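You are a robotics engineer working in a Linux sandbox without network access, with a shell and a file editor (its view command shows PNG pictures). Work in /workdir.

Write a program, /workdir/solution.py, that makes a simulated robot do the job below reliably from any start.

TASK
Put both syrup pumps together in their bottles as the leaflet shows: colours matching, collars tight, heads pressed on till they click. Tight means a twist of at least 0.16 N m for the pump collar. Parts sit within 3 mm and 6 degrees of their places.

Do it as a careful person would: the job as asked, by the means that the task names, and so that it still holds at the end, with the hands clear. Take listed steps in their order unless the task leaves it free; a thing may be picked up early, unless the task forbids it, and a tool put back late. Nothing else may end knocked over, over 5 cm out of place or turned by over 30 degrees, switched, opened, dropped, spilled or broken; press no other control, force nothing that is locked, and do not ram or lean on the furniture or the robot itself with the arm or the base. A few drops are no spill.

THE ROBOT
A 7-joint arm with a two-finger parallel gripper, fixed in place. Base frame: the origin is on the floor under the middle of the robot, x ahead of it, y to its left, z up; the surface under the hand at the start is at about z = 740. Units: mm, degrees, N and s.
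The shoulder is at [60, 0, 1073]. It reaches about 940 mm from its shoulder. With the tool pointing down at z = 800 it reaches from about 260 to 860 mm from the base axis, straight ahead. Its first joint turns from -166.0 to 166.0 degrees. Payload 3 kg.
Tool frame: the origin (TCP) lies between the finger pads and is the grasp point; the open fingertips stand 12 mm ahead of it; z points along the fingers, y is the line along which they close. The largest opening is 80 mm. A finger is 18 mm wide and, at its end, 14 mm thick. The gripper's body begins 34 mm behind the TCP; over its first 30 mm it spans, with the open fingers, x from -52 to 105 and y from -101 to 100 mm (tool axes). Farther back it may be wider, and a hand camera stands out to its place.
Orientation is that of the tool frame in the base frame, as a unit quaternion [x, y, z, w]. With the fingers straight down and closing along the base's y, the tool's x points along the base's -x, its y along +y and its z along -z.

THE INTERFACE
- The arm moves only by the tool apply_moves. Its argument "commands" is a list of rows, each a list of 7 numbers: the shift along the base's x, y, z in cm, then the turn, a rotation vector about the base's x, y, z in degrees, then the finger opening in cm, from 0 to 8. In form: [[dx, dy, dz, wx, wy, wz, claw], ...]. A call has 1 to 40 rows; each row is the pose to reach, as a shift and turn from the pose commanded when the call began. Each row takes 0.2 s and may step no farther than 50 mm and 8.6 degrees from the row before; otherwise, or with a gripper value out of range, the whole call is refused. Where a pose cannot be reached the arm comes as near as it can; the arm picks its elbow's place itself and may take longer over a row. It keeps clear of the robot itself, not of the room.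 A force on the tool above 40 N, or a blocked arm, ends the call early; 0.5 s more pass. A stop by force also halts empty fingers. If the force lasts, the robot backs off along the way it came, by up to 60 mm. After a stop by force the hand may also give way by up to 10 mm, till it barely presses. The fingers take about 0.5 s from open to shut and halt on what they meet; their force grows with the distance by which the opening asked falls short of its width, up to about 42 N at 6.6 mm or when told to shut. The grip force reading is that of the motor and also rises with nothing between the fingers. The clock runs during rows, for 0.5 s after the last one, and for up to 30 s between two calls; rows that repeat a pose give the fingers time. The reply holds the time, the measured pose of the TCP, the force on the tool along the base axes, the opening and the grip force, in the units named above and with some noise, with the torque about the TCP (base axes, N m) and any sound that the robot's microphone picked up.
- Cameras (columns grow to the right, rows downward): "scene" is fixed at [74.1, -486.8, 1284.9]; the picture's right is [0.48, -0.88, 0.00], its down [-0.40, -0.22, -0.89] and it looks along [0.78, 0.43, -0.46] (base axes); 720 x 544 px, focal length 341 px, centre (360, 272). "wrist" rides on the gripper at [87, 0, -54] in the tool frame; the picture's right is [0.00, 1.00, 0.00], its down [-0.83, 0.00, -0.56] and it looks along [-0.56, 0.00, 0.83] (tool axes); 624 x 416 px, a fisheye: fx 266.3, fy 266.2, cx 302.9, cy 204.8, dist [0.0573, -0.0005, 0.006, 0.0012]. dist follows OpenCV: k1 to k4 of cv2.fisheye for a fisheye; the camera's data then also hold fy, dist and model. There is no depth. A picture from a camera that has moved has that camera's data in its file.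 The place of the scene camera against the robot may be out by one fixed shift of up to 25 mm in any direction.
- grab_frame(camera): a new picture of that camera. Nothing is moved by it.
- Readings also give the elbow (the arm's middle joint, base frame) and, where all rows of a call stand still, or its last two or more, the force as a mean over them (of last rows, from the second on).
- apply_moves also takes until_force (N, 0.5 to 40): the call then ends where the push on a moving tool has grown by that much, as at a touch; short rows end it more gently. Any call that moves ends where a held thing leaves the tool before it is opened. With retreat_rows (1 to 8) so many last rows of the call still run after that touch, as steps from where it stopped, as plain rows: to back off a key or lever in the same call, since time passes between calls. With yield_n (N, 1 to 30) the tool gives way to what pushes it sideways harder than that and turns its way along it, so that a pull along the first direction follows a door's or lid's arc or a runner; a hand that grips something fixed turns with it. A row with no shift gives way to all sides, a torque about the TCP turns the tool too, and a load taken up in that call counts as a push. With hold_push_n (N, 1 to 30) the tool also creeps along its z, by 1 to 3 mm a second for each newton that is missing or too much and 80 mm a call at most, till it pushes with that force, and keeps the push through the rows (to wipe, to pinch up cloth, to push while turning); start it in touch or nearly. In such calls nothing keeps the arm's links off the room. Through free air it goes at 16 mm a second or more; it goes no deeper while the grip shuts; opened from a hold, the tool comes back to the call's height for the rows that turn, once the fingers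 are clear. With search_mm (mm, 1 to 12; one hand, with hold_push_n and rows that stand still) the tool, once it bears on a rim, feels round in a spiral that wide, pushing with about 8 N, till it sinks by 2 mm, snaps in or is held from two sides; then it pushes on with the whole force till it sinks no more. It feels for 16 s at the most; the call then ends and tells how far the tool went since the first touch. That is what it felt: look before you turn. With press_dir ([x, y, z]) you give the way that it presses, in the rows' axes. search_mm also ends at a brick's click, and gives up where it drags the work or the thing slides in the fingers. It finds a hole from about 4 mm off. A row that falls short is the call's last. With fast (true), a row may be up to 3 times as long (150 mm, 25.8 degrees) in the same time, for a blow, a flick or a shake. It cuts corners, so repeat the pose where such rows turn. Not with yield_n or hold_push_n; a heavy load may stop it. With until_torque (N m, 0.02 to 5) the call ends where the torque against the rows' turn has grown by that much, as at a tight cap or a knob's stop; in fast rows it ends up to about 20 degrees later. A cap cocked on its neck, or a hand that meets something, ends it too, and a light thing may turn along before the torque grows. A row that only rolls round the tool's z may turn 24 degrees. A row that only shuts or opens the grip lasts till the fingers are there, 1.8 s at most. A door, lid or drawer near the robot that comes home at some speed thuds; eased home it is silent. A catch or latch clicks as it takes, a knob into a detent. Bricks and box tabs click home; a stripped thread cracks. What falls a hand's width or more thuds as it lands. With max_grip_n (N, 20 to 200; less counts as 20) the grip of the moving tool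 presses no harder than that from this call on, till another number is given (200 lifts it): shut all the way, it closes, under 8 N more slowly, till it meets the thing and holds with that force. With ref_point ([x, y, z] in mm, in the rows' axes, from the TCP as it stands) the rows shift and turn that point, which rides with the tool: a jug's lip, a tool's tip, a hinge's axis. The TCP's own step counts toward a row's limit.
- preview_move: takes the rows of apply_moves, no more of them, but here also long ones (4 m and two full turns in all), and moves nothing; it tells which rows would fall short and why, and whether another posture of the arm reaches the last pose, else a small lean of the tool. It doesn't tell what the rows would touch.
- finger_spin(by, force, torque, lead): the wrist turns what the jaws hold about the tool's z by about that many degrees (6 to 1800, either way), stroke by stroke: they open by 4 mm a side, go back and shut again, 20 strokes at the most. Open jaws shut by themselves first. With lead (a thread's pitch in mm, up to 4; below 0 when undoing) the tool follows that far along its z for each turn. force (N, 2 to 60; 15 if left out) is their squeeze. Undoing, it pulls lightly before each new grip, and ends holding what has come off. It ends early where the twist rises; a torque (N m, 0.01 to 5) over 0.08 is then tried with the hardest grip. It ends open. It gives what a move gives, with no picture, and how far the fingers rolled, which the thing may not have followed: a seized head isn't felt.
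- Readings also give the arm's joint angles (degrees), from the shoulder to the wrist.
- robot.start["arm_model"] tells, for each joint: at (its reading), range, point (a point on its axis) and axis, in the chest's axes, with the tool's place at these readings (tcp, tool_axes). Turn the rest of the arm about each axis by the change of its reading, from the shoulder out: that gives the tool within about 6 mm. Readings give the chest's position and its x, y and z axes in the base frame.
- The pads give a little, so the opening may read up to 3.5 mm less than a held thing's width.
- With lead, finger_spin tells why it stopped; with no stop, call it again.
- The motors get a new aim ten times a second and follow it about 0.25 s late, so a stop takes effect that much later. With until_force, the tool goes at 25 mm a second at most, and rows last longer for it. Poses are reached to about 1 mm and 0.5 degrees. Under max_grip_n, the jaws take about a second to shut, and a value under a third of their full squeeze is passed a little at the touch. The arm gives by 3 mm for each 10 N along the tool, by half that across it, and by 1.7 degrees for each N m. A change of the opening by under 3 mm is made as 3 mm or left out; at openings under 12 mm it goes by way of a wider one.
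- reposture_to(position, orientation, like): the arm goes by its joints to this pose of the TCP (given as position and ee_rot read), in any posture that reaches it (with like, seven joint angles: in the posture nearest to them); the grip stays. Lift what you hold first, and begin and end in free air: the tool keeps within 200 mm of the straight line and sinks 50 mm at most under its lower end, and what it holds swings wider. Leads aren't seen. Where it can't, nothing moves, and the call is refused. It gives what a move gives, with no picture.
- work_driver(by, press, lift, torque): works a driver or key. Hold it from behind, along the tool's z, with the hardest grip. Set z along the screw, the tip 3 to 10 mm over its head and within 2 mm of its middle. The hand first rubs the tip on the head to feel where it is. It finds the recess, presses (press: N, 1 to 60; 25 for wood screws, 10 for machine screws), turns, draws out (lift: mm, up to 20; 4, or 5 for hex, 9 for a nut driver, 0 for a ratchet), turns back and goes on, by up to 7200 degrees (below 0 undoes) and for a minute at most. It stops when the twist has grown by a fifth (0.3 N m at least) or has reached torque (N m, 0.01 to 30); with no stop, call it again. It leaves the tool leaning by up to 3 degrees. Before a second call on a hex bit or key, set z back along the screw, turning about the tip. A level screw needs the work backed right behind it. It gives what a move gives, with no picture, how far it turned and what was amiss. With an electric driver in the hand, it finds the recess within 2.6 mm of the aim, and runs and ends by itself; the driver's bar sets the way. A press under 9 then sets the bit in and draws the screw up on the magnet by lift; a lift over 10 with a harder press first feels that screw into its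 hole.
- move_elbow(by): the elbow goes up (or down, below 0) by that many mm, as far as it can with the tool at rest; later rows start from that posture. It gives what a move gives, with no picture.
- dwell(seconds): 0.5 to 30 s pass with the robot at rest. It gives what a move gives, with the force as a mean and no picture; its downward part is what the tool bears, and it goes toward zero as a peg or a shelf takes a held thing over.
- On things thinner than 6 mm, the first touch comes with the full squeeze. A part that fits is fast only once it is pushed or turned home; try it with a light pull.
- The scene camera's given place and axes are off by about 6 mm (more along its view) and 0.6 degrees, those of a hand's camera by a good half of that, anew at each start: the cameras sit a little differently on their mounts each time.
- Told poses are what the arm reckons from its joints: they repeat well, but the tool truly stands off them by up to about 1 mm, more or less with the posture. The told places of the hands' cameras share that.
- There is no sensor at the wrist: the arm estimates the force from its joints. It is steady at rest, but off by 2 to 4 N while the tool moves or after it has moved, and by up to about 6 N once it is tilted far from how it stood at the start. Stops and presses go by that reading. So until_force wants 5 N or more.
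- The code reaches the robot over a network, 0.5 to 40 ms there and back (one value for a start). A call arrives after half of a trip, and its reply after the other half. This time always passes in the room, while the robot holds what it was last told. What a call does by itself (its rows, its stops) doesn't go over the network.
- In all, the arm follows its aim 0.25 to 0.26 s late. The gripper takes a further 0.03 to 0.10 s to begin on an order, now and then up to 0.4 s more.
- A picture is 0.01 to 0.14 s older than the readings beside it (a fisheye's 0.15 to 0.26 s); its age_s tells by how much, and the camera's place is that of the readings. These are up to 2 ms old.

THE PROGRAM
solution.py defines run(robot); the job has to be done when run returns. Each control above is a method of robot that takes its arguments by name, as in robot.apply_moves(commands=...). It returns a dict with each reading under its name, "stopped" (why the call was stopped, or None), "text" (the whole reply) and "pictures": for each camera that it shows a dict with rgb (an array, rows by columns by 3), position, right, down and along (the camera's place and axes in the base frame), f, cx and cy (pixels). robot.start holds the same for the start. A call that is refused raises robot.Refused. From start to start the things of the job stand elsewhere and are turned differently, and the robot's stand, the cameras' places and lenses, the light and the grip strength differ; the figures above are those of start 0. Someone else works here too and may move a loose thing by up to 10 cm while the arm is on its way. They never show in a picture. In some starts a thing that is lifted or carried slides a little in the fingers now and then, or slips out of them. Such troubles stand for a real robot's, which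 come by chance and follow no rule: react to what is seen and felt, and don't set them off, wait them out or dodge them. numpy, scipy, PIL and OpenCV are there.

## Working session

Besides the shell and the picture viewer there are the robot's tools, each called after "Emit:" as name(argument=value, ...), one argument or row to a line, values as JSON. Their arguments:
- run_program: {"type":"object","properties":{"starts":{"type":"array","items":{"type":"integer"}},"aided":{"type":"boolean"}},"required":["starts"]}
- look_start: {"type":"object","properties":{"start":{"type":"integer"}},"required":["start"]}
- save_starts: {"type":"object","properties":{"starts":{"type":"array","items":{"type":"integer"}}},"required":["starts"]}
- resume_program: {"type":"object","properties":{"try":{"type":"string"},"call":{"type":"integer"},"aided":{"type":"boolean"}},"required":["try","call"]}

Start 0 reads:
clock: 0.0
position: [394.5, 281.7, 1091.0]
ee_rot: [0.0, 1.0, -0.001, 0.0]
contact_force: [0.0, 0.0, 0.0]
torque: [0.0, 0.0, 0.0]
width: 80.1
finger_force: 0.0
joint angles: [38.9, -19.9, 1.1, 136.8, 0.4, 63.2, 39.7]
elbow: [36.1, -17.9, 1397.9]
chest position: [-0.1, -0.1, 1073.0]
chest axes: [[1.0, 0.0, 0.0], [0.0, 1.0, 0.0], [0.0, 0.0, 1.0]]
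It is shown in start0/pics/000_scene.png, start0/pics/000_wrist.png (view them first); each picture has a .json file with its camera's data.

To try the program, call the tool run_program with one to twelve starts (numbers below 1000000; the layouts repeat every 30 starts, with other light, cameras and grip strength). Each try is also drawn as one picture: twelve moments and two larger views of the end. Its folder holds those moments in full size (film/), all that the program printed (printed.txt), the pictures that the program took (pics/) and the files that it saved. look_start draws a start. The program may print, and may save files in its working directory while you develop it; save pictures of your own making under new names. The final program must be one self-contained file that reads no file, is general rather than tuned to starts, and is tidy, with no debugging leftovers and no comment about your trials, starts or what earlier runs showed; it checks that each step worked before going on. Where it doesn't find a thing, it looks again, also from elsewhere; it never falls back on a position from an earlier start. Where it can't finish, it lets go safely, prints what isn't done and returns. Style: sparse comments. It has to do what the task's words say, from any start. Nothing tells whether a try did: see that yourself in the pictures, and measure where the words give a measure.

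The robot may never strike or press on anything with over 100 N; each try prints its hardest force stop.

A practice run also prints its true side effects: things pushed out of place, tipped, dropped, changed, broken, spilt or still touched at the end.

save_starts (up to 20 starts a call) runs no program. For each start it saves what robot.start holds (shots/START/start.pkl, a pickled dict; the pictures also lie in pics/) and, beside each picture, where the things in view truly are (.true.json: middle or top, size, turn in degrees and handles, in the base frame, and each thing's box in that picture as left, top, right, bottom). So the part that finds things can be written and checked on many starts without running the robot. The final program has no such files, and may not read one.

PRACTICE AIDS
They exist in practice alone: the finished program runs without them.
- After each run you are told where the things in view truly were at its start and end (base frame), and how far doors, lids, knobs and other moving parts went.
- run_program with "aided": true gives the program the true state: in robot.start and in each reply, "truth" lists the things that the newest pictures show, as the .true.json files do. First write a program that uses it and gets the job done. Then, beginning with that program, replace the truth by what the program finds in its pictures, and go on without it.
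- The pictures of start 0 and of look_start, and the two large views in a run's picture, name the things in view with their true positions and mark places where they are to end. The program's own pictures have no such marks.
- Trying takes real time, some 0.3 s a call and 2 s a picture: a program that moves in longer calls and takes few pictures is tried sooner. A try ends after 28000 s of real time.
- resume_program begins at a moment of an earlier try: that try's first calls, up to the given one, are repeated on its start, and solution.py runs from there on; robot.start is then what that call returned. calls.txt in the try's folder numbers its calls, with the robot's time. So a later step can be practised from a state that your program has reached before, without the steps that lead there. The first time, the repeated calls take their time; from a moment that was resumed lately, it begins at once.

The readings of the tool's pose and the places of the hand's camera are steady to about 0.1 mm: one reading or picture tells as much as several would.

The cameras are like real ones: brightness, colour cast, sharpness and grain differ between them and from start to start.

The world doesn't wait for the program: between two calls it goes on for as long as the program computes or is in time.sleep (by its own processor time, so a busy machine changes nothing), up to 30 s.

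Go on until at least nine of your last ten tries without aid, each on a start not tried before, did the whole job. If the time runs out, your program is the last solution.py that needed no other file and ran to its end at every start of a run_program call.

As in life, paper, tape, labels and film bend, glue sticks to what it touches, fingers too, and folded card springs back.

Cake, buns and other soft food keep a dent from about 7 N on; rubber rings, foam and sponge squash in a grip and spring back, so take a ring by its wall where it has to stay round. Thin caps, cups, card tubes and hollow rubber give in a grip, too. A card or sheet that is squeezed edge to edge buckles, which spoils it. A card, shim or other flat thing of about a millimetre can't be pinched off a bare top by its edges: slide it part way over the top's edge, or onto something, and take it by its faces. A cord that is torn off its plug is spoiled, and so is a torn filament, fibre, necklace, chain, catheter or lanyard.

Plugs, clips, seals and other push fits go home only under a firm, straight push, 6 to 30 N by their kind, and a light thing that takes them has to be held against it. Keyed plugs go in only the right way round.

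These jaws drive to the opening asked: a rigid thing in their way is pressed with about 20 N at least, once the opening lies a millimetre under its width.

```bash
cd /workdir; ls -laR . | head -50; cat start0/pics/*.json
```

```text
.:
total 16
drwxr-xr-x  4 agent agent 4096 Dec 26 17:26 .
drwxr-xr-x 22 root  root  4096 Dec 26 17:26 ..
drwxr-xr-x  2 agent agent 4096 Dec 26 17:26 pics
drwxr-xr-x  3 agent agent 4096 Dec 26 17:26 start0

./pics:
total 8
drwxr-xr-x 2 agent agent 4096 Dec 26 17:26 .
drwxr-xr-x 4 agent agent 4096 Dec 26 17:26 ..

./start0:
total 12
drwxr-xr-x 3 agent agent 4096 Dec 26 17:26 .
drwxr-xr-x 4 agent agent 4096 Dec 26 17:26 ..
drwxr-xr-x 2 agent agent 4096 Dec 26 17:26 pics

./start0/pics:
total 932
drwxr-xr-x 2 agent agent   4096 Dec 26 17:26 .
drwxr-xr-x 3 agent agent   4096 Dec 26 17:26 ..
-rw-r--r-- 1 agent agent    196 Jan  1  1970 000_scene.json
-rw-r--r-- 1 agent agent 536033 Jan  1  1970 000_scene.png
-rw-r--r-- 1 agent agent    270 Jan  1  1970 000_wrist.json
-rw-r--r-- 1 agent agent 398750 Jan  1  1970 000_wrist.png
{"position": [74.1, -486.8, 1284.9], "right": [0.4802, -0.8772, 0.0], "down": [-0.3996, -0.2188, -0.8902], "along": [0.7809, 0.4274, -0.4556], "f": 340.6, "cx": 360.0, "cy": 272.0, "age_s": 0.049}{"position": [309.1, 281.9, 1144.7], "right": [-0.0002, 1.0, -0.0005], "down": [0.8279, 0.0004, 0.5609], "along": [0.5609, -0.0003, -0.8279], "f": 266.3, "cx": 302.9, "cy": 204.8, "fy": 266.2, "dist": [0.0573, -0.0005, 0.006, 0.0012], "model": "fisheye", "age_s": 0.228}
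```

View /workdir/start0/pics/000_scene.png

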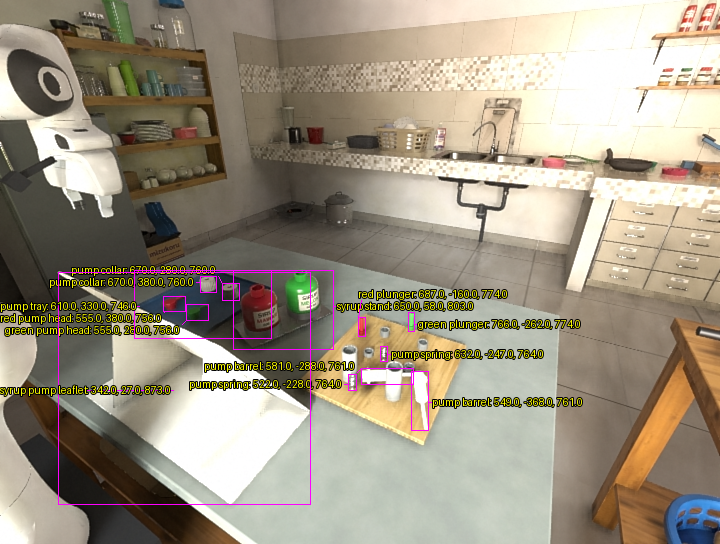

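View /workdir/start0/pics/000_wrist.png

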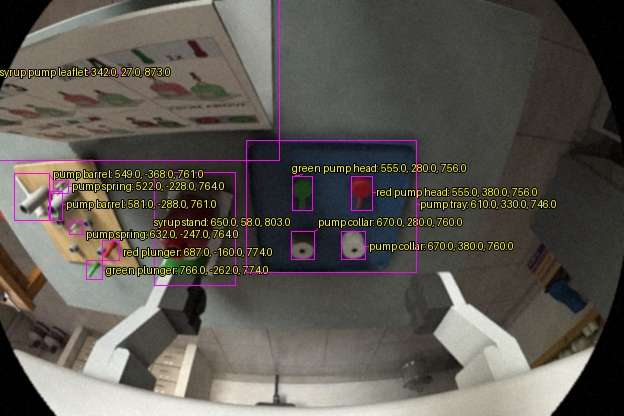

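Emit:
save_starts(
  starts=[0,1,2,3,4,5,6,7,8,9,10,11,12,13,14,15,16,17,18,19],
)

```text
shots/0: start.pkl, pics/000_scene.true.json, pics/000_wrist.true.json
shots/1: start.pkl, pics/000_scene.true.json, pics/000_wrist.true.json
shots/2: start.pkl, pics/000_scene.true.json, pics/000_wrist.true.json
shots/3: start.pkl, pics/000_scene.true.json, pics/000_wrist.true.json
shots/4: start.pkl, pics/000_scene.true.json, pics/000_wrist.true.json
shots/5: start.pkl, pics/000_scene.true.json, pics/000_wrist.true.json
shots/6: start.pkl, pics/000_scene.true.json, pics/000_wrist.true.json
shots/7: start.pkl, pics/000_scene.true.json, pics/000_wrist.true.json
shots/8: start.pkl, pics/000_scene.true.json, pics/000_wrist.true.json
shots/9: start.pkl, pics/000_scene.true.json, pics/000_wrist.true.json
shots/10: start.pkl, pics/000_scene.true.json, pics/000_wrist.true.json
shots/11: start.pkl, pics/000_scene.true.json, pics/000_wrist.true.json
shots/12: start.pkl, pics/000_scene.true.json, pics/000_wrist.true.json
shots/13: start.pkl, pics/000_scene.true.json, pics/000_wrist.true.json
shots/14: start.pkl, pics/000_scene.true.json, pics/000_wrist.true.json
shots/15: start.pkl, pics/000_scene.true.json, pics/000_wrist.true.json
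shots/16: start.pkl, pics/000_scene.true.json, pics/000_wrist.true.json
shots/17: start.pkl, pics/000_scene.true.json, pics/000_wrist.true.json
shots/18: start.pkl, pics/000_scene.true.json, pics/000_wrist.true.json
start 19: the simulator could not run this start; take another
```

```bash
cd /workdir; ls -R shots | head -30; cat shots/0/pics/*.true.json; nproc; free -g; python3 -V; python3 -c "import cv2, scipy, numpy; print(cv2.__version__, scipy.__version__, numpy.__version__)"; pip list 2>/dev/null
```

```text
shots:
0
1
10
11
12
13
14
15
16
17
18
2
3
4
5
6
7
8
9

shots/0:
pics
start.pkl

shots/0/pics:
000_scene.json
000_scene.png
000_scene.true.json
000_wrist.json
{"time_s": 0.0, "things": [{"name": "syrup stand", "centre": [650.0, 58.0, 803.0], "size": [240.0, 120.0, 126.0], "yaw": -21.0, "tilt": 0, "foot_top_z": [740.0, 866.0], "box": [233, 270, 333, 349]}, {"name": "pump barrel", "centre": [549.0, -368.0, 761.0], "size": [32.0, 32.0, 122.0], "yaw": 116.0, "tilt": 85, "foot_top_z": [738.0, 783.0], "box": [411, 371, 428, 430]}, {"name": "pump spring", "centre": [632.0, -247.0, 764.0], "size": [16.0, 15.0, 30.0], "yaw": -24.0, "tilt": 0, "foot_top_z": [749.0, 779.0], "box": [380, 346, 387, 361]}, {"name": "red plunger", "centre": [687.0, -160.0, 774.0], "size": [17.0, 17.0, 50.0], "yaw": 178.0, "tilt": 0, "foot_top_z": [749.0, 799.0], "box": [358, 317, 365, 336]}, {"name": "pump barrel", "centre": [581.0, -288.0, 761.0], "size": [32.0, 32.0, 122.0], "yaw": -145.0, "tilt": 85, "foot_top_z": [735.0, 786.0], "box": [361, 368, 413, 384]}, {"name": "pump spring", "centre": [522.0, -228.0, 764.0], "size": [16.0, 15.0, 30.0], "yaw": 158.0, "tilt": 0, "foot_top_z": [749.0, 779.0], "box": [348, 374, 356, 390]}, {"name": "green plunger", "centre": [766.0, -262.0, 774.0], "size":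 [17.0, 17.0, 50.0], "yaw": -46.0, "tilt": 0, "foot_top_z": [749.0, 799.0], "box": [408, 312, 414, 331]}, {"name": "pump collar", "centre": [670.0, 280.0, 760.0], "size": [43.0, 43.0, 33.0], "yaw": 90.0, "tilt": 0, "foot_top_z": [744.0, 777.0], "box": [222, 283, 239, 300]}, {"name": "red pump head", "centre": [555.0, 380.0, 756.0], "size": [34.0, 64.0, 24.0], "yaw": 90.0, "tilt": 0, "foot_top_z": [744.0, 768.0], "box": [163, 296, 185, 311]}, {"name": "pump collar", "centre": [670.0, 380.0, 760.0], "size": [43.0, 43.0, 33.0], "yaw": 90.0, "tilt": 0, "foot_top_z": [744.0, 777.0], "box": [200, 276, 216, 292]}, {"name": "green pump head", "centre": [555.0, 280.0, 756.0], "size": [34.0, 64.0, 24.0], "yaw": 90.0, "tilt": 0, "foot_top_z": [744.0, 768.0], "box": [186, 304, 208, 320]}, {"name": "syrup pump leaflet", "centre": [342.0, 27.0, 873.0], "size": [420.0, 193.0, 265.0], "yaw": 89.0, "tilt": 0, "foot_top_z": [740.0, 1005.0], "box": [58, 272, 310, 504]}, {"name": "pump tray", "centre": [610.0, 330.0, 746.0], "size": [280.0, 300.0, 13.0], "yaw": 90.0, "tilt": 0, "foot_top_z": [740.0, 753.0], "box": [134, 270, 271, 338]}]}{"time_s": 0.0, "things": [{"name": "syrup stand", "centre": [650.0, 58.0, 803.0], "size": [240.0, 120.0, 126.0], "yaw": -21.0, "tilt": 0, "foot_top_z": [740.0, 866.0], "box": [154, 172, 235, 285]}, {"name": "pump barrel", "centre": [549.0, -368.0, 761.0], "size": [32.0, 32.0, 122.0], "yaw": 116.0, "tilt": 85, "foot_top_z": [738.0, 783.0], "box": [14, 173, 49, 220]}, {"name": "pump spring", "centre": [632.0, -247.0, 764.0], "size": [16.0, 15.0, 30.0], "yaw": -24.0, "tilt": 0, "foot_top_z": [749.0, 779.0], "box": [69, 221, 82, 234]}, {"name": "red plunger", "centre": [687.0, -160.0, 774.0], "size": [17.0, 17.0, 50.0], "yaw": 178.0, "tilt": 0, "foot_top_z": [749.0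, 799.0], "box": [102, 240, 119, 260]}, {"name": "pump barrel", "centre": [581.0, -288.0, 761.0], "size": [32.0, 32.0, 122.0], "yaw": -145.0, "tilt": 85, "foot_top_z": [735.0, 786.0], "box": [50, 191, 62, 220]}, {"name": "pump spring", "centre": [522.0, -228.0, 764.0], "size": [16.0, 15.0, 30.0], "yaw": 158.0, "tilt": 0, "foot_top_z": [749.0, 779.0], "box": [53, 180, 68, 193]}, {"name": "green plunger", "centre": [766.0, -262.0, 774.0], "size": [17.0, 17.0, 50.0], "yaw": -46.0, "tilt": 0, "foot_top_z": [749.0, 799.0], "box": [86, 260, 102, 279]}, {"name": "pump collar", "centre": [670.0, 280.0, 760.0], "size": [43.0, 43.0, 33.0], "yaw": 90.0, "tilt": 0, "foot_top_z": [744.0, 777.0], "box": [291, 231, 314, 259]}, {"name": "red pump head", "centre": [555.0, 380.0, 756.0], "size": [34.0, 64.0, 24.0], "yaw": 90.0, "tilt": 0, "foot_top_z": [744.0, 768.0], "box": [351, 176, 372, 210]}, {"name": "pump collar", "centre": [670.0, 380.0, 760.0], "size": [43.0, 43.0, 33.0], "yaw": 90.0, "tilt": 0, "foot_top_z": [744.0, 777.0], "box": [341, 231, 365, 259]}, {"name": "green pump head", "centre": [555.0, 280.0, 756.0], "size": [34.0, 64.0, 24.0], "yaw": 90.0, "tilt": 0, "foot_top_z": [744.0, 768.0], "box": [292, 176, 312, 210]}, {"name": "syrup pump leaflet", "centre": [342.0, 27.0, 873.0], "size": [420.0, 193.0, 265.0], "yaw": 89.0, "tilt": 0, "foot_top_z": [740.0, 1005.0], "box": [-24, -13, 279, 160]}, {"name": "pump tray", "centre": [610.0, 330.0, 746.0], "size": [280.0, 300.0, 13.0], "yaw": 90.0, "tilt": 0, "foot_top_z": [740.0, 753.0], "box": [246, 140, 416, 272]}]}2
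               total        used        free      shared  buff/cache   available
Mem:               3           0           3           0           0           3
Swap:              0           0           0
Python 3.13.15
4.12.0 1.16.1 2.3.5
```

Emit:
save_starts(
  starts=[20,21,22,23,24,25,26,27,28,29,49],
)

```text
shots/20: start.pkl, pics/000_scene.true.json, pics/000_wrist.true.json
shots/21: start.pkl, pics/000_scene.true.json, pics/000_wrist.true.json
shots/22: start.pkl, pics/000_scene.true.json, pics/000_wrist.true.json
shots/23: start.pkl, pics/000_scene.true.json, pics/000_wrist.true.json
shots/24: start.pkl, pics/000_scene.true.json, pics/000_wrist.true.json
shots/25: start.pkl, pics/000_scene.true.json, pics/000_wrist.true.json
shots/26: start.pkl, pics/000_scene.true.json, pics/000_wrist.true.json
shots/27: start.pkl, pics/000_scene.true.json, pics/000_wrist.true.json
shots/28: start.pkl, pics/000_scene.true.json, pics/000_wrist.true.json
shots/29: start.pkl, pics/000_scene.true.json, pics/000_wrist.true.json
start 49: the simulator could not run this start; take another
```

```bash
cd /workdir; python3 -c "
import pickle, json, os
d=pickle.load(open('shots/0/start.pkl','rb'))
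for k,v in d.items():
    if k=='pictures':
        for c,p in v.items(): print(c,{a:(b if a!='rgb' else b.shape) for a,b in p.items()})
    else: print(k,v)
for s in sorted(map(int,os.listdir('shots'))):
    d=pickle.load(open(f'shots/{s}/start.pkl','rb'))
    print('==',s,d['position'],d['ee_rot'],d.get('chest position'))
    T={}
    for c in ('scene','wrist'):
        for t in json.load(open(f'shots/{s}/pics/000_{c}.true.json'))['things']:
            T[(t['name'],tuple(t['centre']))]=t
    for k in sorted(T):
        t=T[k]; print('   ',t['name'],t['centre'],t['size'],t['yaw'],t['tilt'],t['foot_top_z'])
" > all.txt; head -150 all.txt
```

```text
stopped None
text clock: 0.0
position: [394.5, 281.7, 1091.0]
ee_rot: [0.0, 1.0, -0.001, 0.0]
contact_force: [0.0, 0.0, 0.0]
torque: [0.0, 0.0, 0.0]
width: 80.1
finger_force: 0.0
joint angles: [38.9, -19.9, 1.1, 136.8, 0.4, 63.2, 39.7]
elbow: [36.1, -17.9, 1397.9]
chest position: [-0.1, -0.1, 1073.0]
chest axes: [[1.0, 0.0, 0.0], [0.0, 1.0, 0.0], [0.0, 0.0, 1.0]]
clock 0.0
position [394.5, 281.7, 1091.0]
ee_rot [0.0, 1.0, -0.001, 0.0]
contact_force [0.0, 0.0, 0.0]
torque [0.0, 0.0, 0.0]
width 80.1
finger_force 0.0
joint angles [38.9, -19.9, 1.1, 136.8, 0.4, 63.2, 39.7]
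elbow [36.1, -17.9, 1397.9]
chest position [-0.1, -0.1, 1073.0]
chest axes [[1.0, 0.0, 0.0], [0.0, 1.0, 0.0], [0.0, 0.0, 1.0]]
scene {'position': array([  74.1, -486.8, 1284.9]), 'right': array([ 0.4802, -0.8772,  0.    ]), 'down': array([-0.3996, -0.2188, -0.8902]), 'along': array([ 0.7809,  0.4274, -0.4556]), 'f': 340.6, 'cx': 360.0, 'cy': 272.0, 'age_s': 0.049, 'rgb': (544, 720, 3)}
wrist {'position': array([ 309.1,  281.9, 1144.7]), 'right': array([-2.e-04,  1.e+00, -5.e-04]), 'down': array([8.279e-01, 4.000e-04, 5.609e-01]), 'along': array([ 5.609e-01, -3.000e-04, -8.279e-01]), 'f': 266.3, 'cx': 302.9, 'cy': 204.8, 'fy': 266.2, 'dist': array([ 0.0573, -0.0005,  0.006 ,  0.0012]), 'model': 'fisheye', 'age_s': 0.228, 'rgb': (416, 624, 3)}
arm_model {'at': [38.91, -19.91, 1.12, 136.79, 0.4, 63.21, 39.74], 'range': [[-164.0, 164.0], [-99.0, 99.0], [-164.0, 164.0], [6.0, 174.0], [-164.0, 164.0], [-33.0, 179.0], [-209.0, 119.0]], 'point': [[60.0, 0.0, 0.0], [60.0, 0.0, 0.0], [-23.7, -67.6, 297.1], [35.6, -17.6, 325.2], [327.1, 225.8, 225.2], [327.1, 225.8, 225.2], [394.7, 282.0, 118.0]], 'axis': [[0.0, 0.0, 1.0], [-0.628, 0.7782, 0.0], [-0.265, -0.2139, 0.9402], [-0.6423, 0.7664, -0.0067], [0.6856, 0.5706, -0.4521], [-0.6399, 0.7685, -0.0005], [-0.0008, -0.0014, -1.0]], 'slides': [False, False, False, False, False, False, False], 'tcp': [394.6, 281.8, 18.0], 'tool_axes': [[-1.0, -0.0008, 0.0008], [-0.0008, 1.0, -0.0014], [-0.0008, -0.0014, -1.0]]}
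== 0 [394.5, 281.7, 1091.0] [0.0, 1.0, -0.001, 0.0] [-0.1, -0.1, 1073.0]
    green plunger [766.0, -262.0, 774.0] [17.0, 17.0, 50.0] -46.0 0 [749.0, 799.0]
    green pump head [555.0, 280.0, 756.0] [34.0, 64.0, 24.0] 90.0 0 [744.0, 768.0]
    pump barrel [549.0, -368.0, 761.0] [32.0, 32.0, 122.0] 116.0 85 [738.0, 783.0]
    pump barrel [581.0, -288.0, 761.0] [32.0, 32.0, 122.0] -145.0 85 [735.0, 786.0]
    pump collar [670.0, 280.0, 760.0] [43.0, 43.0, 33.0] 90.0 0 [744.0, 777.0]
    pump collar [670.0, 380.0, 760.0] [43.0, 43.0, 33.0] 90.0 0 [744.0, 777.0]
    pump spring [522.0, -228.0, 764.0] [16.0, 15.0, 30.0] 158.0 0 [749.0, 779.0]
    pump spring [632.0, -247.0, 764.0] [16.0, 15.0, 30.0] -24.0 0 [749.0, 779.0]
    pump tray [610.0, 330.0, 746.0] [280.0, 300.0, 13.0] 90.0 0 [740.0, 753.0]
    red plunger [687.0, -160.0, 774.0] [17.0, 17.0, 50.0] 178.0 0 [749.0, 799.0]
    red pump head [555.0, 380.0, 756.0] [34.0, 64.0, 24.0] 90.0 0 [744.0, 768.0]
    syrup pump leaflet [342.0, 27.0, 873.0] [420.0, 193.0, 265.0] 89.0 0 [740.0, 1005.0]
    syrup stand [650.0, 58.0, 803.0] [240.0, 120.0, 126.0] -21.0 0 [740.0, 866.0]
== 1 [357.4, 430.9, 1041.6] [-0.001, 1.0, 0.0, 0.0] [-0.1, -0.2, 1073.0]
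    green plunger [786.0, -232.0, 774.0] [17.0, 17.0, 50.0] 9.0 0 [749.0, 799.0]
    green pump head [605.0, 430.0, 756.0] [34.0, 64.0, 24.0] 90.0 0 [744.0, 768.0]
    pump barrel [631.0, -86.0, 761.0] [32.0, 32.0, 122.0] 70.0 85 [738.0, 783.0]
    pump barrel [717.0, -203.0, 760.0] [32.0, 32.0, 122.0] -117.0 85 [733.0, 788.0]
    pump collar [720.0, 430.0, 760.0] [43.0, 43.0, 33.0] 90.0 0 [744.0, 777.0]
    pump collar [720.0, 530.0, 760.0] [43.0, 43.0, 33.0] 90.0 0 [744.0, 777.0]
    pump spring [502.0, -82.0, 755.0] [16.0, 15.0, 30.0] 89.0 0 [740.0, 770.0]
    pump spring [644.0, -149.0, 764.0] [16.0, 15.0, 30.0] 179.0 0 [749.0, 779.0]
    pump tray [660.0, 480.0, 746.0] [280.0, 300.0, 13.0] 90.0 0 [740.0, 753.0]
    red plunger [775.0, -183.0, 774.0] [17.0, 17.0, 50.0] 102.0 0 [749.0, 799.0]
    red pump head [605.0, 530.0, 756.0] [34.0, 64.0, 24.0] 90.0 0 [744.0, 768.0]
    syrup pump leaflet [388.0, 190.0, 873.0] [420.0, 193.0, 265.0] 92.0 0 [740.0, 1005.0]
    syrup stand [698.0, 214.0, 803.0] [240.0, 120.0, 126.0] 170.0 0 [740.0, 866.0]
== 2 [438.1, 208.2, 1035.6] [0.0, 1.0, 0.0, 0.0] [0.1, 0.1, 1073.0]
    green plunger [838.0, -121.0, 774.0] [17.0, 17.0, 50.0] 154.0 0 [749.0, 799.0]
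    green pump head [655.0, 380.0, 756.0] [34.0, 64.0, 24.0] 90.0 0 [744.0, 768.0]
    pump barrel [726.0, -125.0, 764.0] [32.0, 32.0, 122.0] 40.0 88 [746.0, 781.0]
    pump barrel [754.0, -28.0, 761.0] [32.0, 32.0, 122.0] -144.0 90 [745.0, 777.0]
    pump collar [770.0, 380.0, 760.0] [43.0, 43.0, 33.0] 90.0 0 [744.0, 777.0]
    pump collar [770.0, 480.0, 760.0] [43.0, 43.0, 33.0] 90.0 0 [744.0, 777.0]
    pump spring [576.0, -153.0, 764.0] [16.0, 15.0, 30.0] -71.0 0 [749.0, 779.0]
    pump spring [678.0, -204.0, 764.0] [16.0, 15.0, 30.0] 74.0 0 [749.0, 779.0]
    red plunger [784.0, -238.0, 774.0] [17.0, 17.0, 50.0] 175.0 0 [749.0, 799.0]
    red pump head [655.0, 480.0, 756.0] [34.0, 64.0, 24.0] 90.0 0 [744.0, 768.0]
    syrup pump leaflet [438.0, 154.0, 873.0] [420.0, 193.0, 265.0] 91.0 0 [740.0, 1005.0]
    syrup stand [734.0, 134.0, 803.0] [240.0, 120.0, 126.0] -173.0 0 [740.0, 866.0]
== 3 [334.9, 343.0, 1023.1] [0.0, 1.0, 0.0, 0.0] [-0.1, 0.0, 1073.1]
    green plunger [747.0, -146.0, 774.0] [17.0, 17.0, 50.0] 96.0 0 [749.0, 799.0]
    green pump head [555.0, 280.0, 756.0] [34.0, 64.0, 24.0] 90.0 0 [744.0, 768.0]
    pump barrel [515.0, -387.0, 760.0] [32.0, 32.0, 122.0] -169.0 85 [733.0, 788.0]
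    pump barrel [645.0, -249.0, 760.0] [32.0, 32.0, 122.0] -135.0 85 [737.0, 784.0]
    pump collar [670.0, 280.0, 760.0] [43.0, 43.0, 33.0] 90.0 0 [744.0, 777.0]
    pump collar [670.0, 380.0, 760.0] [43.0, 43.0, 33.0] 90.0 0 [744.0, 777.0]
    pump spring [518.0, -296.0, 764.0] [16.0, 15.0, 30.0] -174.0 0 [749.0, 779.0]
    pump spring [596.0, -349.0, 764.0] [16.0, 15.0, 30.0] -39.0 0 [749.0, 779.0]
    pump tray [610.0, 330.0, 746.0] [280.0, 300.0, 13.0] 90.0 0 [740.0, 753.0]
    red plunger [739.0, -344.0, 774.0] [17.0, 17.0, 50.0] -134.0 0 [749.0, 799.0]
    red pump head [555.0, 380.0, 756.0] [34.0, 64.0, 24.0] 90.0 0 [744.0, 768.0]
    syrup pump leaflet [345.0, 18.0, 873.0] [420.0, 193.0, 265.0] 91.0 0 [740.0, 1005.0]
    syrup stand [654.0, 17.0, 803.0] [240.0, 120.0, 126.0] -7.0 0 [740.0, 866.0]
== 4 [445.1, -156.9, 1040.3] [0.001, 1.0, 0.001, -0.001] [-0.1, 0.0, 1072.9]
    drying board [660.0, -200.0, 782.0] [280.0, 300.0, 84.0] 90.0 0 [740.0, 824.0]
    green plunger [846.0, -105.0, 747.0] [17.0, 17.0, 50.0] -69.0 94 [736.0, 759.0]
    green pump head [605.0, 330.0, 756.0] [34.0, 64.0, 24.0] 90.0 0 [744.0, 768.0]
    pump barrel [614.0, -172.0, 761.0] [32.0, 32.0, 122.0] -6.0 85 [735.0, 786.0]
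    pump barrel [628.0, -300.0, 761.0] [32.0, 32.0, 122.0] -168.0 85 [739.0, 783.0]
    pump collar [720.0, 330.0, 760.0] [43.0, 43.0, 33.0] 90.0 0 [744.0, 777.0]
    pump collar [720.0, 430.0, 760.0] [43.0, 43.0, 33.0] 90.0 0 [744.0, 777.0]
    pump spring [553.0, -201.0, 764.0] [16.0, 15.0, 30.0] 65.0 0 [749.0, 779.0]
    pump spring [707.0, -144.0, 764.0] [16.0, 15.0, 30.0] 10.0 0 [749.0, 779.0]
    red plunger [759.0, -23.0, 747.0] [17.0, 17.0, 50.0] 0.0 94 [736.0, 759.0]
    red pump head [605.0, 430.0, 756.0] [34.0, 64.0, 24.0] 90.0 0 [744.0, 768.0]
    syrup pump leaflet [389.0, 102.0, 873.0] [420.0, 193.0, 265.0] 89.0 0 [740.0, 1005.0]
    syrup stand [741.0, 105.0, 803.0] [240.0, 120.0, 126.0] 166.0 0 [740.0, 866.0]
== 5 [447.4, 18.0, 1110.8] [0.0, 1.0, 0.0, 0.0] [-0.0, 0.0, 1073.1]
    green plunger [820.0, -176.0, 765.0] [17.0, 17.0, 50.0] 62.0 0 [740.0, 790.0]
    green pump head [605.0, 380.0, 756.0] [34.0, 64.0, 24.0] 90.0 0 [744.0, 768.0]
    pump barrel [513.0, -159.0, 761.0] [32.0, 32.0, 122.0] 20.0 85 [738.0, 783.0]
    pump barrel [665.0, -318.0, 754.0] [32.0, 32.0, 122.0] 123.0 88 [733.0, 775.0]
    pump collar [720.0, 380.0, 760.0] [43.0, 43.0, 33.0] 90.0 0 [744.0, 777.0]
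    pump collar [720.0, 480.0, 760.0] [43.0, 43.0, 33.0] 90.0 0 [744.0, 777.0]
    pump spring [577.0, -244.0, 764.0] [16.0, 15.0, 30.0] -67.0 0 [749.0, 779.0]
    pump spring [718.0, -40.0, 764.0] [16.0, 15.0, 30.0] 7.0 0 [749.0, 779.0]
    red plunger [797.0, -219.0, 774.0] [17.0, 17.0, 50.0] 56.0 0 [749.0, 799.0]
    red pump head [605.0, 480.0, 756.0] [34.0, 64.0, 24.0] 90.0 0 [744.0, 768.0]
    syrup pump leaflet [393.0, 143.0, 873.0] [420.0, 193.0, 265.0] 90.0 0 [740.0, 1005.0]
    syrup stand [725.0, 152.0, 803.0] [240.0, 120.0, 126.0] 154.0 0 [740.0, 866.0]
== 6 [438.0, 278.6, 1057.7] [-0.001, 1.0, 0.0, 0.0] [-0.1, 0.0, 1073.1]
    green plunger [784.0, -267.0, 774.0] [17.0, 17.0, 50.0] -73.0 0 [749.0, 799.0]
    green pump head [605.0, 330.0, 756.0] [34.0, 64.0, 24.0] 90.0 0 [744.0, 768.0]
    pump barrel [492.0, -126.0, 754.0] [32.0, 32.0, 122.0] 143.0 88 [733.0, 776.0]
    pump barrel [541.0, -330.0, 761.0] [32.0, 32.0, 122.0] -96.0 90 [742.0, 779.0]
    pump collar [720.0, 330.0, 760.0] [43.0, 43.0, 33.0] 90.0 0 [744.0, 777.0]
    pump collar [720.0, 430.0, 760.0] [43.0, 43.0, 33.0] 90.0 0 [744.0, 777.0]
    pump spring [643.0, -158.0, 764.0] [16.0, 15.0, 30.0] -15.0 0 [749.0, 779.0]
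    pump spring [713.0, -273.0, 764.0] [16.0, 15.0, 30.0] -163.0 0 [749.0, 779.0]
    pump tray [660.0, 380.0, 746.0] [280.0, 300.0, 13.0] 90.0 0 [740.0, 753.0]
    red plunger [916.0, -173.0, 765.0] [17.0, 17.0, 50.0] -84.0 0 [740.0, 790.0]
    red pump head [605.0, 430.0, 756.0] [34.0, 64.0, 24.0] 90.0 0 [744.0, 768.0]
    syrup pump leaflet [386.0, 100.0, 873.0] [420.0, 193.0, 265.0] 90.0 0 [740.0, 1005.0]
    syrup stand [659.0, 93.0, 803.0] [240.0, 120.0, 126.0] -82.0 0 [740.0, 866.0]
== 7 [368.3, -272.2, 1065.3] [0.0, 1.0, 0.001, 0.0] [-0.1, -0.0, 1073.0]
    drying board [610.0, -250.0, 782.0] [280.0, 300.0, 84.0] 90.0 0 [740.0, 824.0]
    green plunger [763.0, -101.0, 765.0] [17.0, 17.0, 50.0] -168.0 0 [740.0, 790.0]
    green pump head [555.0, 280.0, 756.0] [34.0, 64.0, 24.0] 90.0 0 [744.0, 768.0]
    pump barrel [536.0, -388.0, 761.0] [32.0, 32.0, 122.0] -38.0 96 [738.0, 784.0]
    pump barrel [662.0, -245.0, 760.0] [32.0, 32.0, 122.0] -63.0 85 [733.0, 788.0]
    pump collar [670.0, 280.0, 760.0] [43.0, 43.0, 33.0] 90.0 0 [744.0, 777.0]
    pump collar [670.0, 380.0, 760.0] [43.0, 43.0, 33.0] 90.0 0 [744.0, 777.0]
    pump spring [463.0, -239.0, 764.0] [16.0, 15.0, 30.0] -31.0 0 [749.0, 779.0]
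    pump spring [620.0, -348.0, 764.0] [16.0, 15.0, 30.0] 79.0 0 [749.0, 779.0]
    red plunger [769.0, -171.0, 765.0] [17.0, 17.0, 50.0] 38.0 0 [740.0, 790.0]
    red pump head [555.0, 380.0, 756.0] [34.0, 64.0, 24.0] 90.0 0 [744.0, 768.0]
    syrup pump leaflet [334.0, 71.0, 873.0] [420.0, 193.0, 265.0] 90.0 0 [740.0, 1005.0]
    syrup stand [562.0, 42.0, 803.0] [240.0, 120.0, 126.0] -72.0 0 [740.0, 866.0]
== 8 [508.4, 212.4, 1085.2] [-0.001, 1.0, -0.001, -0.001] [-0.1, 0.0, 1073.2]
    drying board [690.0, 250.0, 782.0] [280.0, 300.0, 84.0] -90.0 0 [740.0, 824.0]
    green plunger [456.0, 302.0, 765.0] [17.0, 17.0, 50.0] 166.0 0 [740.0, 790.0]
    green pump head [745.0, -280.0, 756.0] [34.0, 64.0, 24.0] -90.0 0 [744.0, 768.0]
    pump barrel [660.0, 378.0, 761.0] [32.0, 32.0, 122.0] -10.0 85 [738.0, 783.0]
    pump barrel [833.0, 268.0, 762.0] [32.0, 32.0, 122.0] 78.0 97 [735.0, 788.0]
    pump collar [630.0, -380.0, 760.0] [43.0, 43.0, 33.0] -90.0 0 [744.0, 777.0]
    pump collar [630.0, -280.0, 760.0] [43.0, 43.0, 33.0] -90.0 0 [744.0, 777.0]
    pump spring [715.0, 319.0, 764.0] [16.0, 15.0, 30.0] -55.0 0 [749.0, 779.0]
    red plunger [556.0, 75.0, 747.0] [17.0, 17.0, 50.0] -177.0 94 [734.0, 761.0]
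    red pump head [745.0, -380.0, 756.0] [34.0, 64.0, 24.0] -90.0 0 [744.0, 768.0]
    syrup stand [693.0, -38.0, 803.0] [240.0, 120.0, 126.0] -175.0 0 [740.0, 866.0]
== 9 [380.1, 21.3, 1117.0] [0.001, 1.0, 0.001, 0.0] [-0.2, 0.1, 1073.1]
    green plunger [793.0, -215.0, 774.0] [17.0, 17.0, 50.0] 166.0 0 [749.0, 799.0]
```

```bash
cd /workdir; python3 -c "
import pickle, json, os
for s in sorted(map(int,os.listdir('shots'))):
    if s<8: continue
    d=pickle.load(open(f'shots/{s}/start.pkl','rb'))
    print('==',s,d['position'])
    T={}
    for c in ('scene','wrist'):
        for t in json.load(open(f'shots/{s}/pics/000_{c}.true.json'))['things']:
            T[(t['name'],tuple(t['centre']))]=t
    print('  '+'; '.join('%s %d,%d,%d y%d t%d'%(T[k]['name'].replace('pump ','').replace('syrup ','').replace('plunger','pl').replace('green','g').replace('red','r'),*T[k]['centre'],T[k]['yaw'],T[k]['tilt']) for k in sorted(T) if 'collar' not in k[0] and 'red pump' not in k[0]))
"
python3 -c "
import cv2,numpy as np,os
S=sorted(map(int,os.listdir('shots')))
for n,ss in enumerate([S[:6],S[6:12],S[12:18],S[18:24],S[24:]]):
    ims=[cv2.imread(f'shots/{s}/pics/000_scene.png') for s in ss]
    for im,s in zip(ims,ss): cv2.putText(im,str(s),(5,25),0,1,(0,255,255),2)
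    while len(ims)<6: ims.append(ims[0]*0)
    cv2.imwrite(f'm{n}.jpg',np.vstack([np.hstack(ims[:3]),np.hstack(ims[3:])]))
"
```

```text
== 8 [508.4, 212.4, 1085.2]
  drying board 690,250,782 y-90 t0; g pl 456,302,765 y166 t0; g head 745,-280,756 y-90 t0; barrel 660,378,761 y-10 t85; barrel 833,268,762 y78 t97; spring 715,319,764 y-55 t0; r pl 556,75,747 y-177 t94; stand 693,-38,803 y-175 t0
== 9 [380.1, 21.3, 1117.0]
  g pl 793,-215,774 y166 t0; g head 605,280,756 y90 t0; barrel 505,-370,754 y-62 t88; barrel 605,-209,760 y141 t85; spring 628,-322,764 y-8 t0; spring 693,-333,764 y-34 t0; r pl 801,-174,774 y126 t0; leaflet 394,67,873 y92 t0; stand 745,58,803 y-157 t0
== 10 [383.9, -296.5, 1052.7]
  drying board 610,-250,782 y90 t0; g pl 770,-309,765 y-48 t0; g head 555,280,756 y90 t0; barrel 486,-258,761 y-180 t85; barrel 556,-288,761 y168 t85; spring 559,-205,764 y-177 t0; spring 645,-412,747 y-172 t90; r pl 721,-288,774 y-119 t0; leaflet 339,16,873 y90 t0; stand 632,43,803 y165 t0
== 11 [445.6, -18.5, 1093.8]
  g pl 819,-279,765 y18 t0; g head 605,280,756 y90 t0; barrel 457,-252,752 y15 t85; barrel 636,-280,761 y16 t85; spring 550,-345,764 y21 t0; spring 674,-220,764 y24 t0; r pl 772,-349,774 y-80 t0; leaflet 400,40,873 y90 t0; stand 743,19,803 y27 t0
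== 12 [477.0, -88.0, 1023.2]
  g pl 421,422,765 y149 t0; g head 695,-130,756 y-90 t0; barrel 591,362,761 y7 t85; barrel 673,423,764 y43 t89; spring 679,370,764 y-20 t0; tray 640,-180,746 y-90 t0; r pl 474,250,765 y-161 t0; stand 581,107,803 y25 t0
== 13 [434.5, 6.9, 1102.6]
  g pl 733,-313,774 y-20 t0; g head 555,280,756 y90 t0; barrel 464,-372,761 y68 t85; barrel 567,-363,761 y-14 t85; spring 483,-290,764 y180 t0; spring 651,-277,764 y116 t0; r pl 686,-174,774 y-82 t0; leaflet 342,22,873 y88 t0; stand 610,18,803 y22 t0
== 14 [480.5, 265.5, 1027.6]
  g pl 753,-87,774 y125 t0; g head 605,330,756 y90 t0; barrel 484,-368,752 y29 t85; barrel 629,-199,760 y-68 t85; spring 513,-168,764 y-7 t0; spring 706,-297,764 y89 t0; tray 660,380,746 y90 t0; r pl 751,-339,774 y-56 t0; leaflet 400,90,873 y90 t0; stand 666,99,803 y148 t0
== 15 [390.0, 288.5, 1024.6]
  g pl 797,-222,747 y-98 t94; g head 555,230,756 y90 t0; barrel 476,-267,761 y153 t85; barrel 576,-469,754 y121 t88; spring 668,-195,764 y104 t0; tray 610,280,746 y90 t0; r pl 868,-204,765 y161 t0; leaflet 338,-13,873 y92 t0; stand 650,-56,803 y5 t0
== 16 [422.0, 247.8, 1113.9]
  g pl 852,-30,747 y-81 t94; g head 605,380,756 y90 t0; barrel 622,-168,761 y11 t85; barrel 722,-155,761 y-112 t85; spring 560,-138,764 y120 t0; spring 561,-236,764 y123 t0; r pl 785,-73,774 y-68 t0; leaflet 384,138,873 y90 t0; stand 752,148,803 y147 t0
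== 17 [305.1, -269.7, 1103.1]
  drying board 365,-506,782 y46 t0; g pl 557,-497,774 y135 t0; g head 696,-88,756 y45 t0; barrel 257,-394,754 y-152 t88; barrel 301,-589,761 y62 t85; spring 228,-520,764 y-163 t0; spring 375,-432,764 y30 t0; r pl 438,-595,774 y-129 t0; leaflet 370,-115,873 y46 t0; stand 613,-355,803 y114 t0
== 18 [495.4, 0.2, 1064.5]
  g pl 533,-695,765 y-135 t0; g head 661,-194,756 y45 t0; barrel 202,-636,761 y61 t85; barrel 263,-536,760 y-92 t85; spring 200,-571,764 y-126 t0; spring 299,-566,764 y70 t0; tray 735,-198,746 y45 t0; r pl 567,-666,765 y-132 t0; leaflet 342,-208,873 y44 t0; stand 555,-458,803 y-22 t0
== 20 [427.0, -263.4, 1127.7]
  drying board 610,-200,782 y90 t0; g pl 745,-212,774 y-140 t0; g head 555,330,756 y90 t0; barrel 600,-312,761 y145 t85; barrel 665,-251,761 y34 t85; spring 551,-287,764 y-98 t0; spring 564,-191,764 y63 t0; r pl 717,-337,774 y-75 t0; stand 606,75,803 y168 t0
== 21 [545.6, 60.5, 1025.1]
  drying board 610,-250,782 y90 t0; g pl 796,-224,765 y106 t0; g head 555,280,756 y90 t0; barrel 564,-235,761 y93 t85; barrel 568,-301,761 y59 t85; spring 609,-349,764 y-9 t0; spring 641,-213,764 y76 t0; tray 610,330,746 y90 t0; r pl 718,-377,774 y74 t0; leaflet 340,62,873 y91 t0; stand 643,42,803 y-79 t0
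== 22 [441.3, 203.2, 1083.0]
  g pl 893,-219,765 y118 t0; g head 605,380,756 y90 t0; barrel 595,-147,761 y85 t85; barrel 711,-183,761 y-27 t85; spring 576,-249,764 y-62 t0; spring 679,-245,764 y63 t0; r pl 792,-150,774 y-57 t0; leaflet 391,161,873 y91 t0; stand 701,154,803 y-8 t0
== 23 [407.6, 63.9, 1064.9]
  g pl 834,-155,765 y66 t0; g head 555,230,756 y90 t0; barrel 475,-431,762 y0 t97; barrel 620,-382,761 y-88 t85; spring 577,-428,764 y100 t0; spring 611,-271,764 y91 t0; tray 610,280,746 y90 t0; r pl 743,-124,747 y-6 t94; leaflet 341,-22,873 y89 t0; stand 672,-16,803 y166 t0
== 24 [430.7, 139.0, 1023.5]
  g pl 742,-215,774 y163 t0; g head 555,330,756 y90 t0; barrel 445,-192,754 y48 t88; barrel 581,-162,761 y-148 t85; spring 521,-194,764 y45 t0; spring 611,-304,764 y-99 t0; tray 610,380,746 y90 t0; r pl 682,-105,774 y-127 t0; leaflet 354,90,873 y91 t0; stand 631,92,803 y-97 t0
== 25 [402.4, 271.1, 1103.5]
  g pl 807,-263,774 y-167 t0; g head 605,380,756 y90 t0; barrel 519,-227,760 y21 t85; barrel 699,-125,761 y-173 t85; spring 561,-275,764 y-177 t0; spring 662,-254,764 y-146 t0; r pl 850,-208,747 y-89 t94; leaflet 394,134,873 y90 t0; stand 642,152,803 y89 t0
== 26 [484.4, -44.6, 1113.6]
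  drying board 610,-200,782 y90 t0; g pl 802,-142,765 y98 t0; g head 555,330,756 y90 t0; barrel 434,-205,755 y81 t79; barrel 661,-309,761 y7 t91; spring 574,-139,764 y-77 t0; spring 617,-328,764 y-80 t0; r pl 746,-280,774 y103 t0; leaflet 337,103,873 y89 t0; stand 654,53,803 y9 t0
== 27 [439.0, -65.1, 1113.9]
  g pl 785,-117,774 y-164 t0; g head 605,430,756 y90 t0; barrel 595,-226,761 y-97 t90; barrel 672,-215,761 y17 t90; spring 581,-109,764 y127 t0; spring 643,-110,764 y164 t0; r pl 810,30,774 y-35 t0; leaflet 400,190,873 y90 t0; stand 654,182,803 y4 t0
== 28 [553.7, -1.9, 1045.9]
  drying board 624,-272,782 y93 t0; g pl 748,-173,774 y-170 t0; g head 555,280,756 y90 t0; barrel 547,-264,761 y97 t85; barrel 549,-357,760 y89 t85; spring 482,-311,764 y139 t0; spring 660,-165,764 y-29 t0; r pl 770,-227,774 y-32 t0; leaflet 354,40,873 y90 t0; stand 661,74,803 y-7 t0
== 29 [413.8, 46.0, 1091.6]
  drying board 660,-100,782 y90 t0; g pl 851,-145,747 y65 t94; g head 605,430,756 y90 t0; barrel 604,-120,761 y34 t85; barrel 655,-250,754 y60 t88; spring 596,-215,764 y-25 t0; spring 699,-152,764 y-158 t0; r pl 787,22,774 y-27 t0; leaflet 393,176,873 y91 t0; stand 660,174,803 y-16 t0
```

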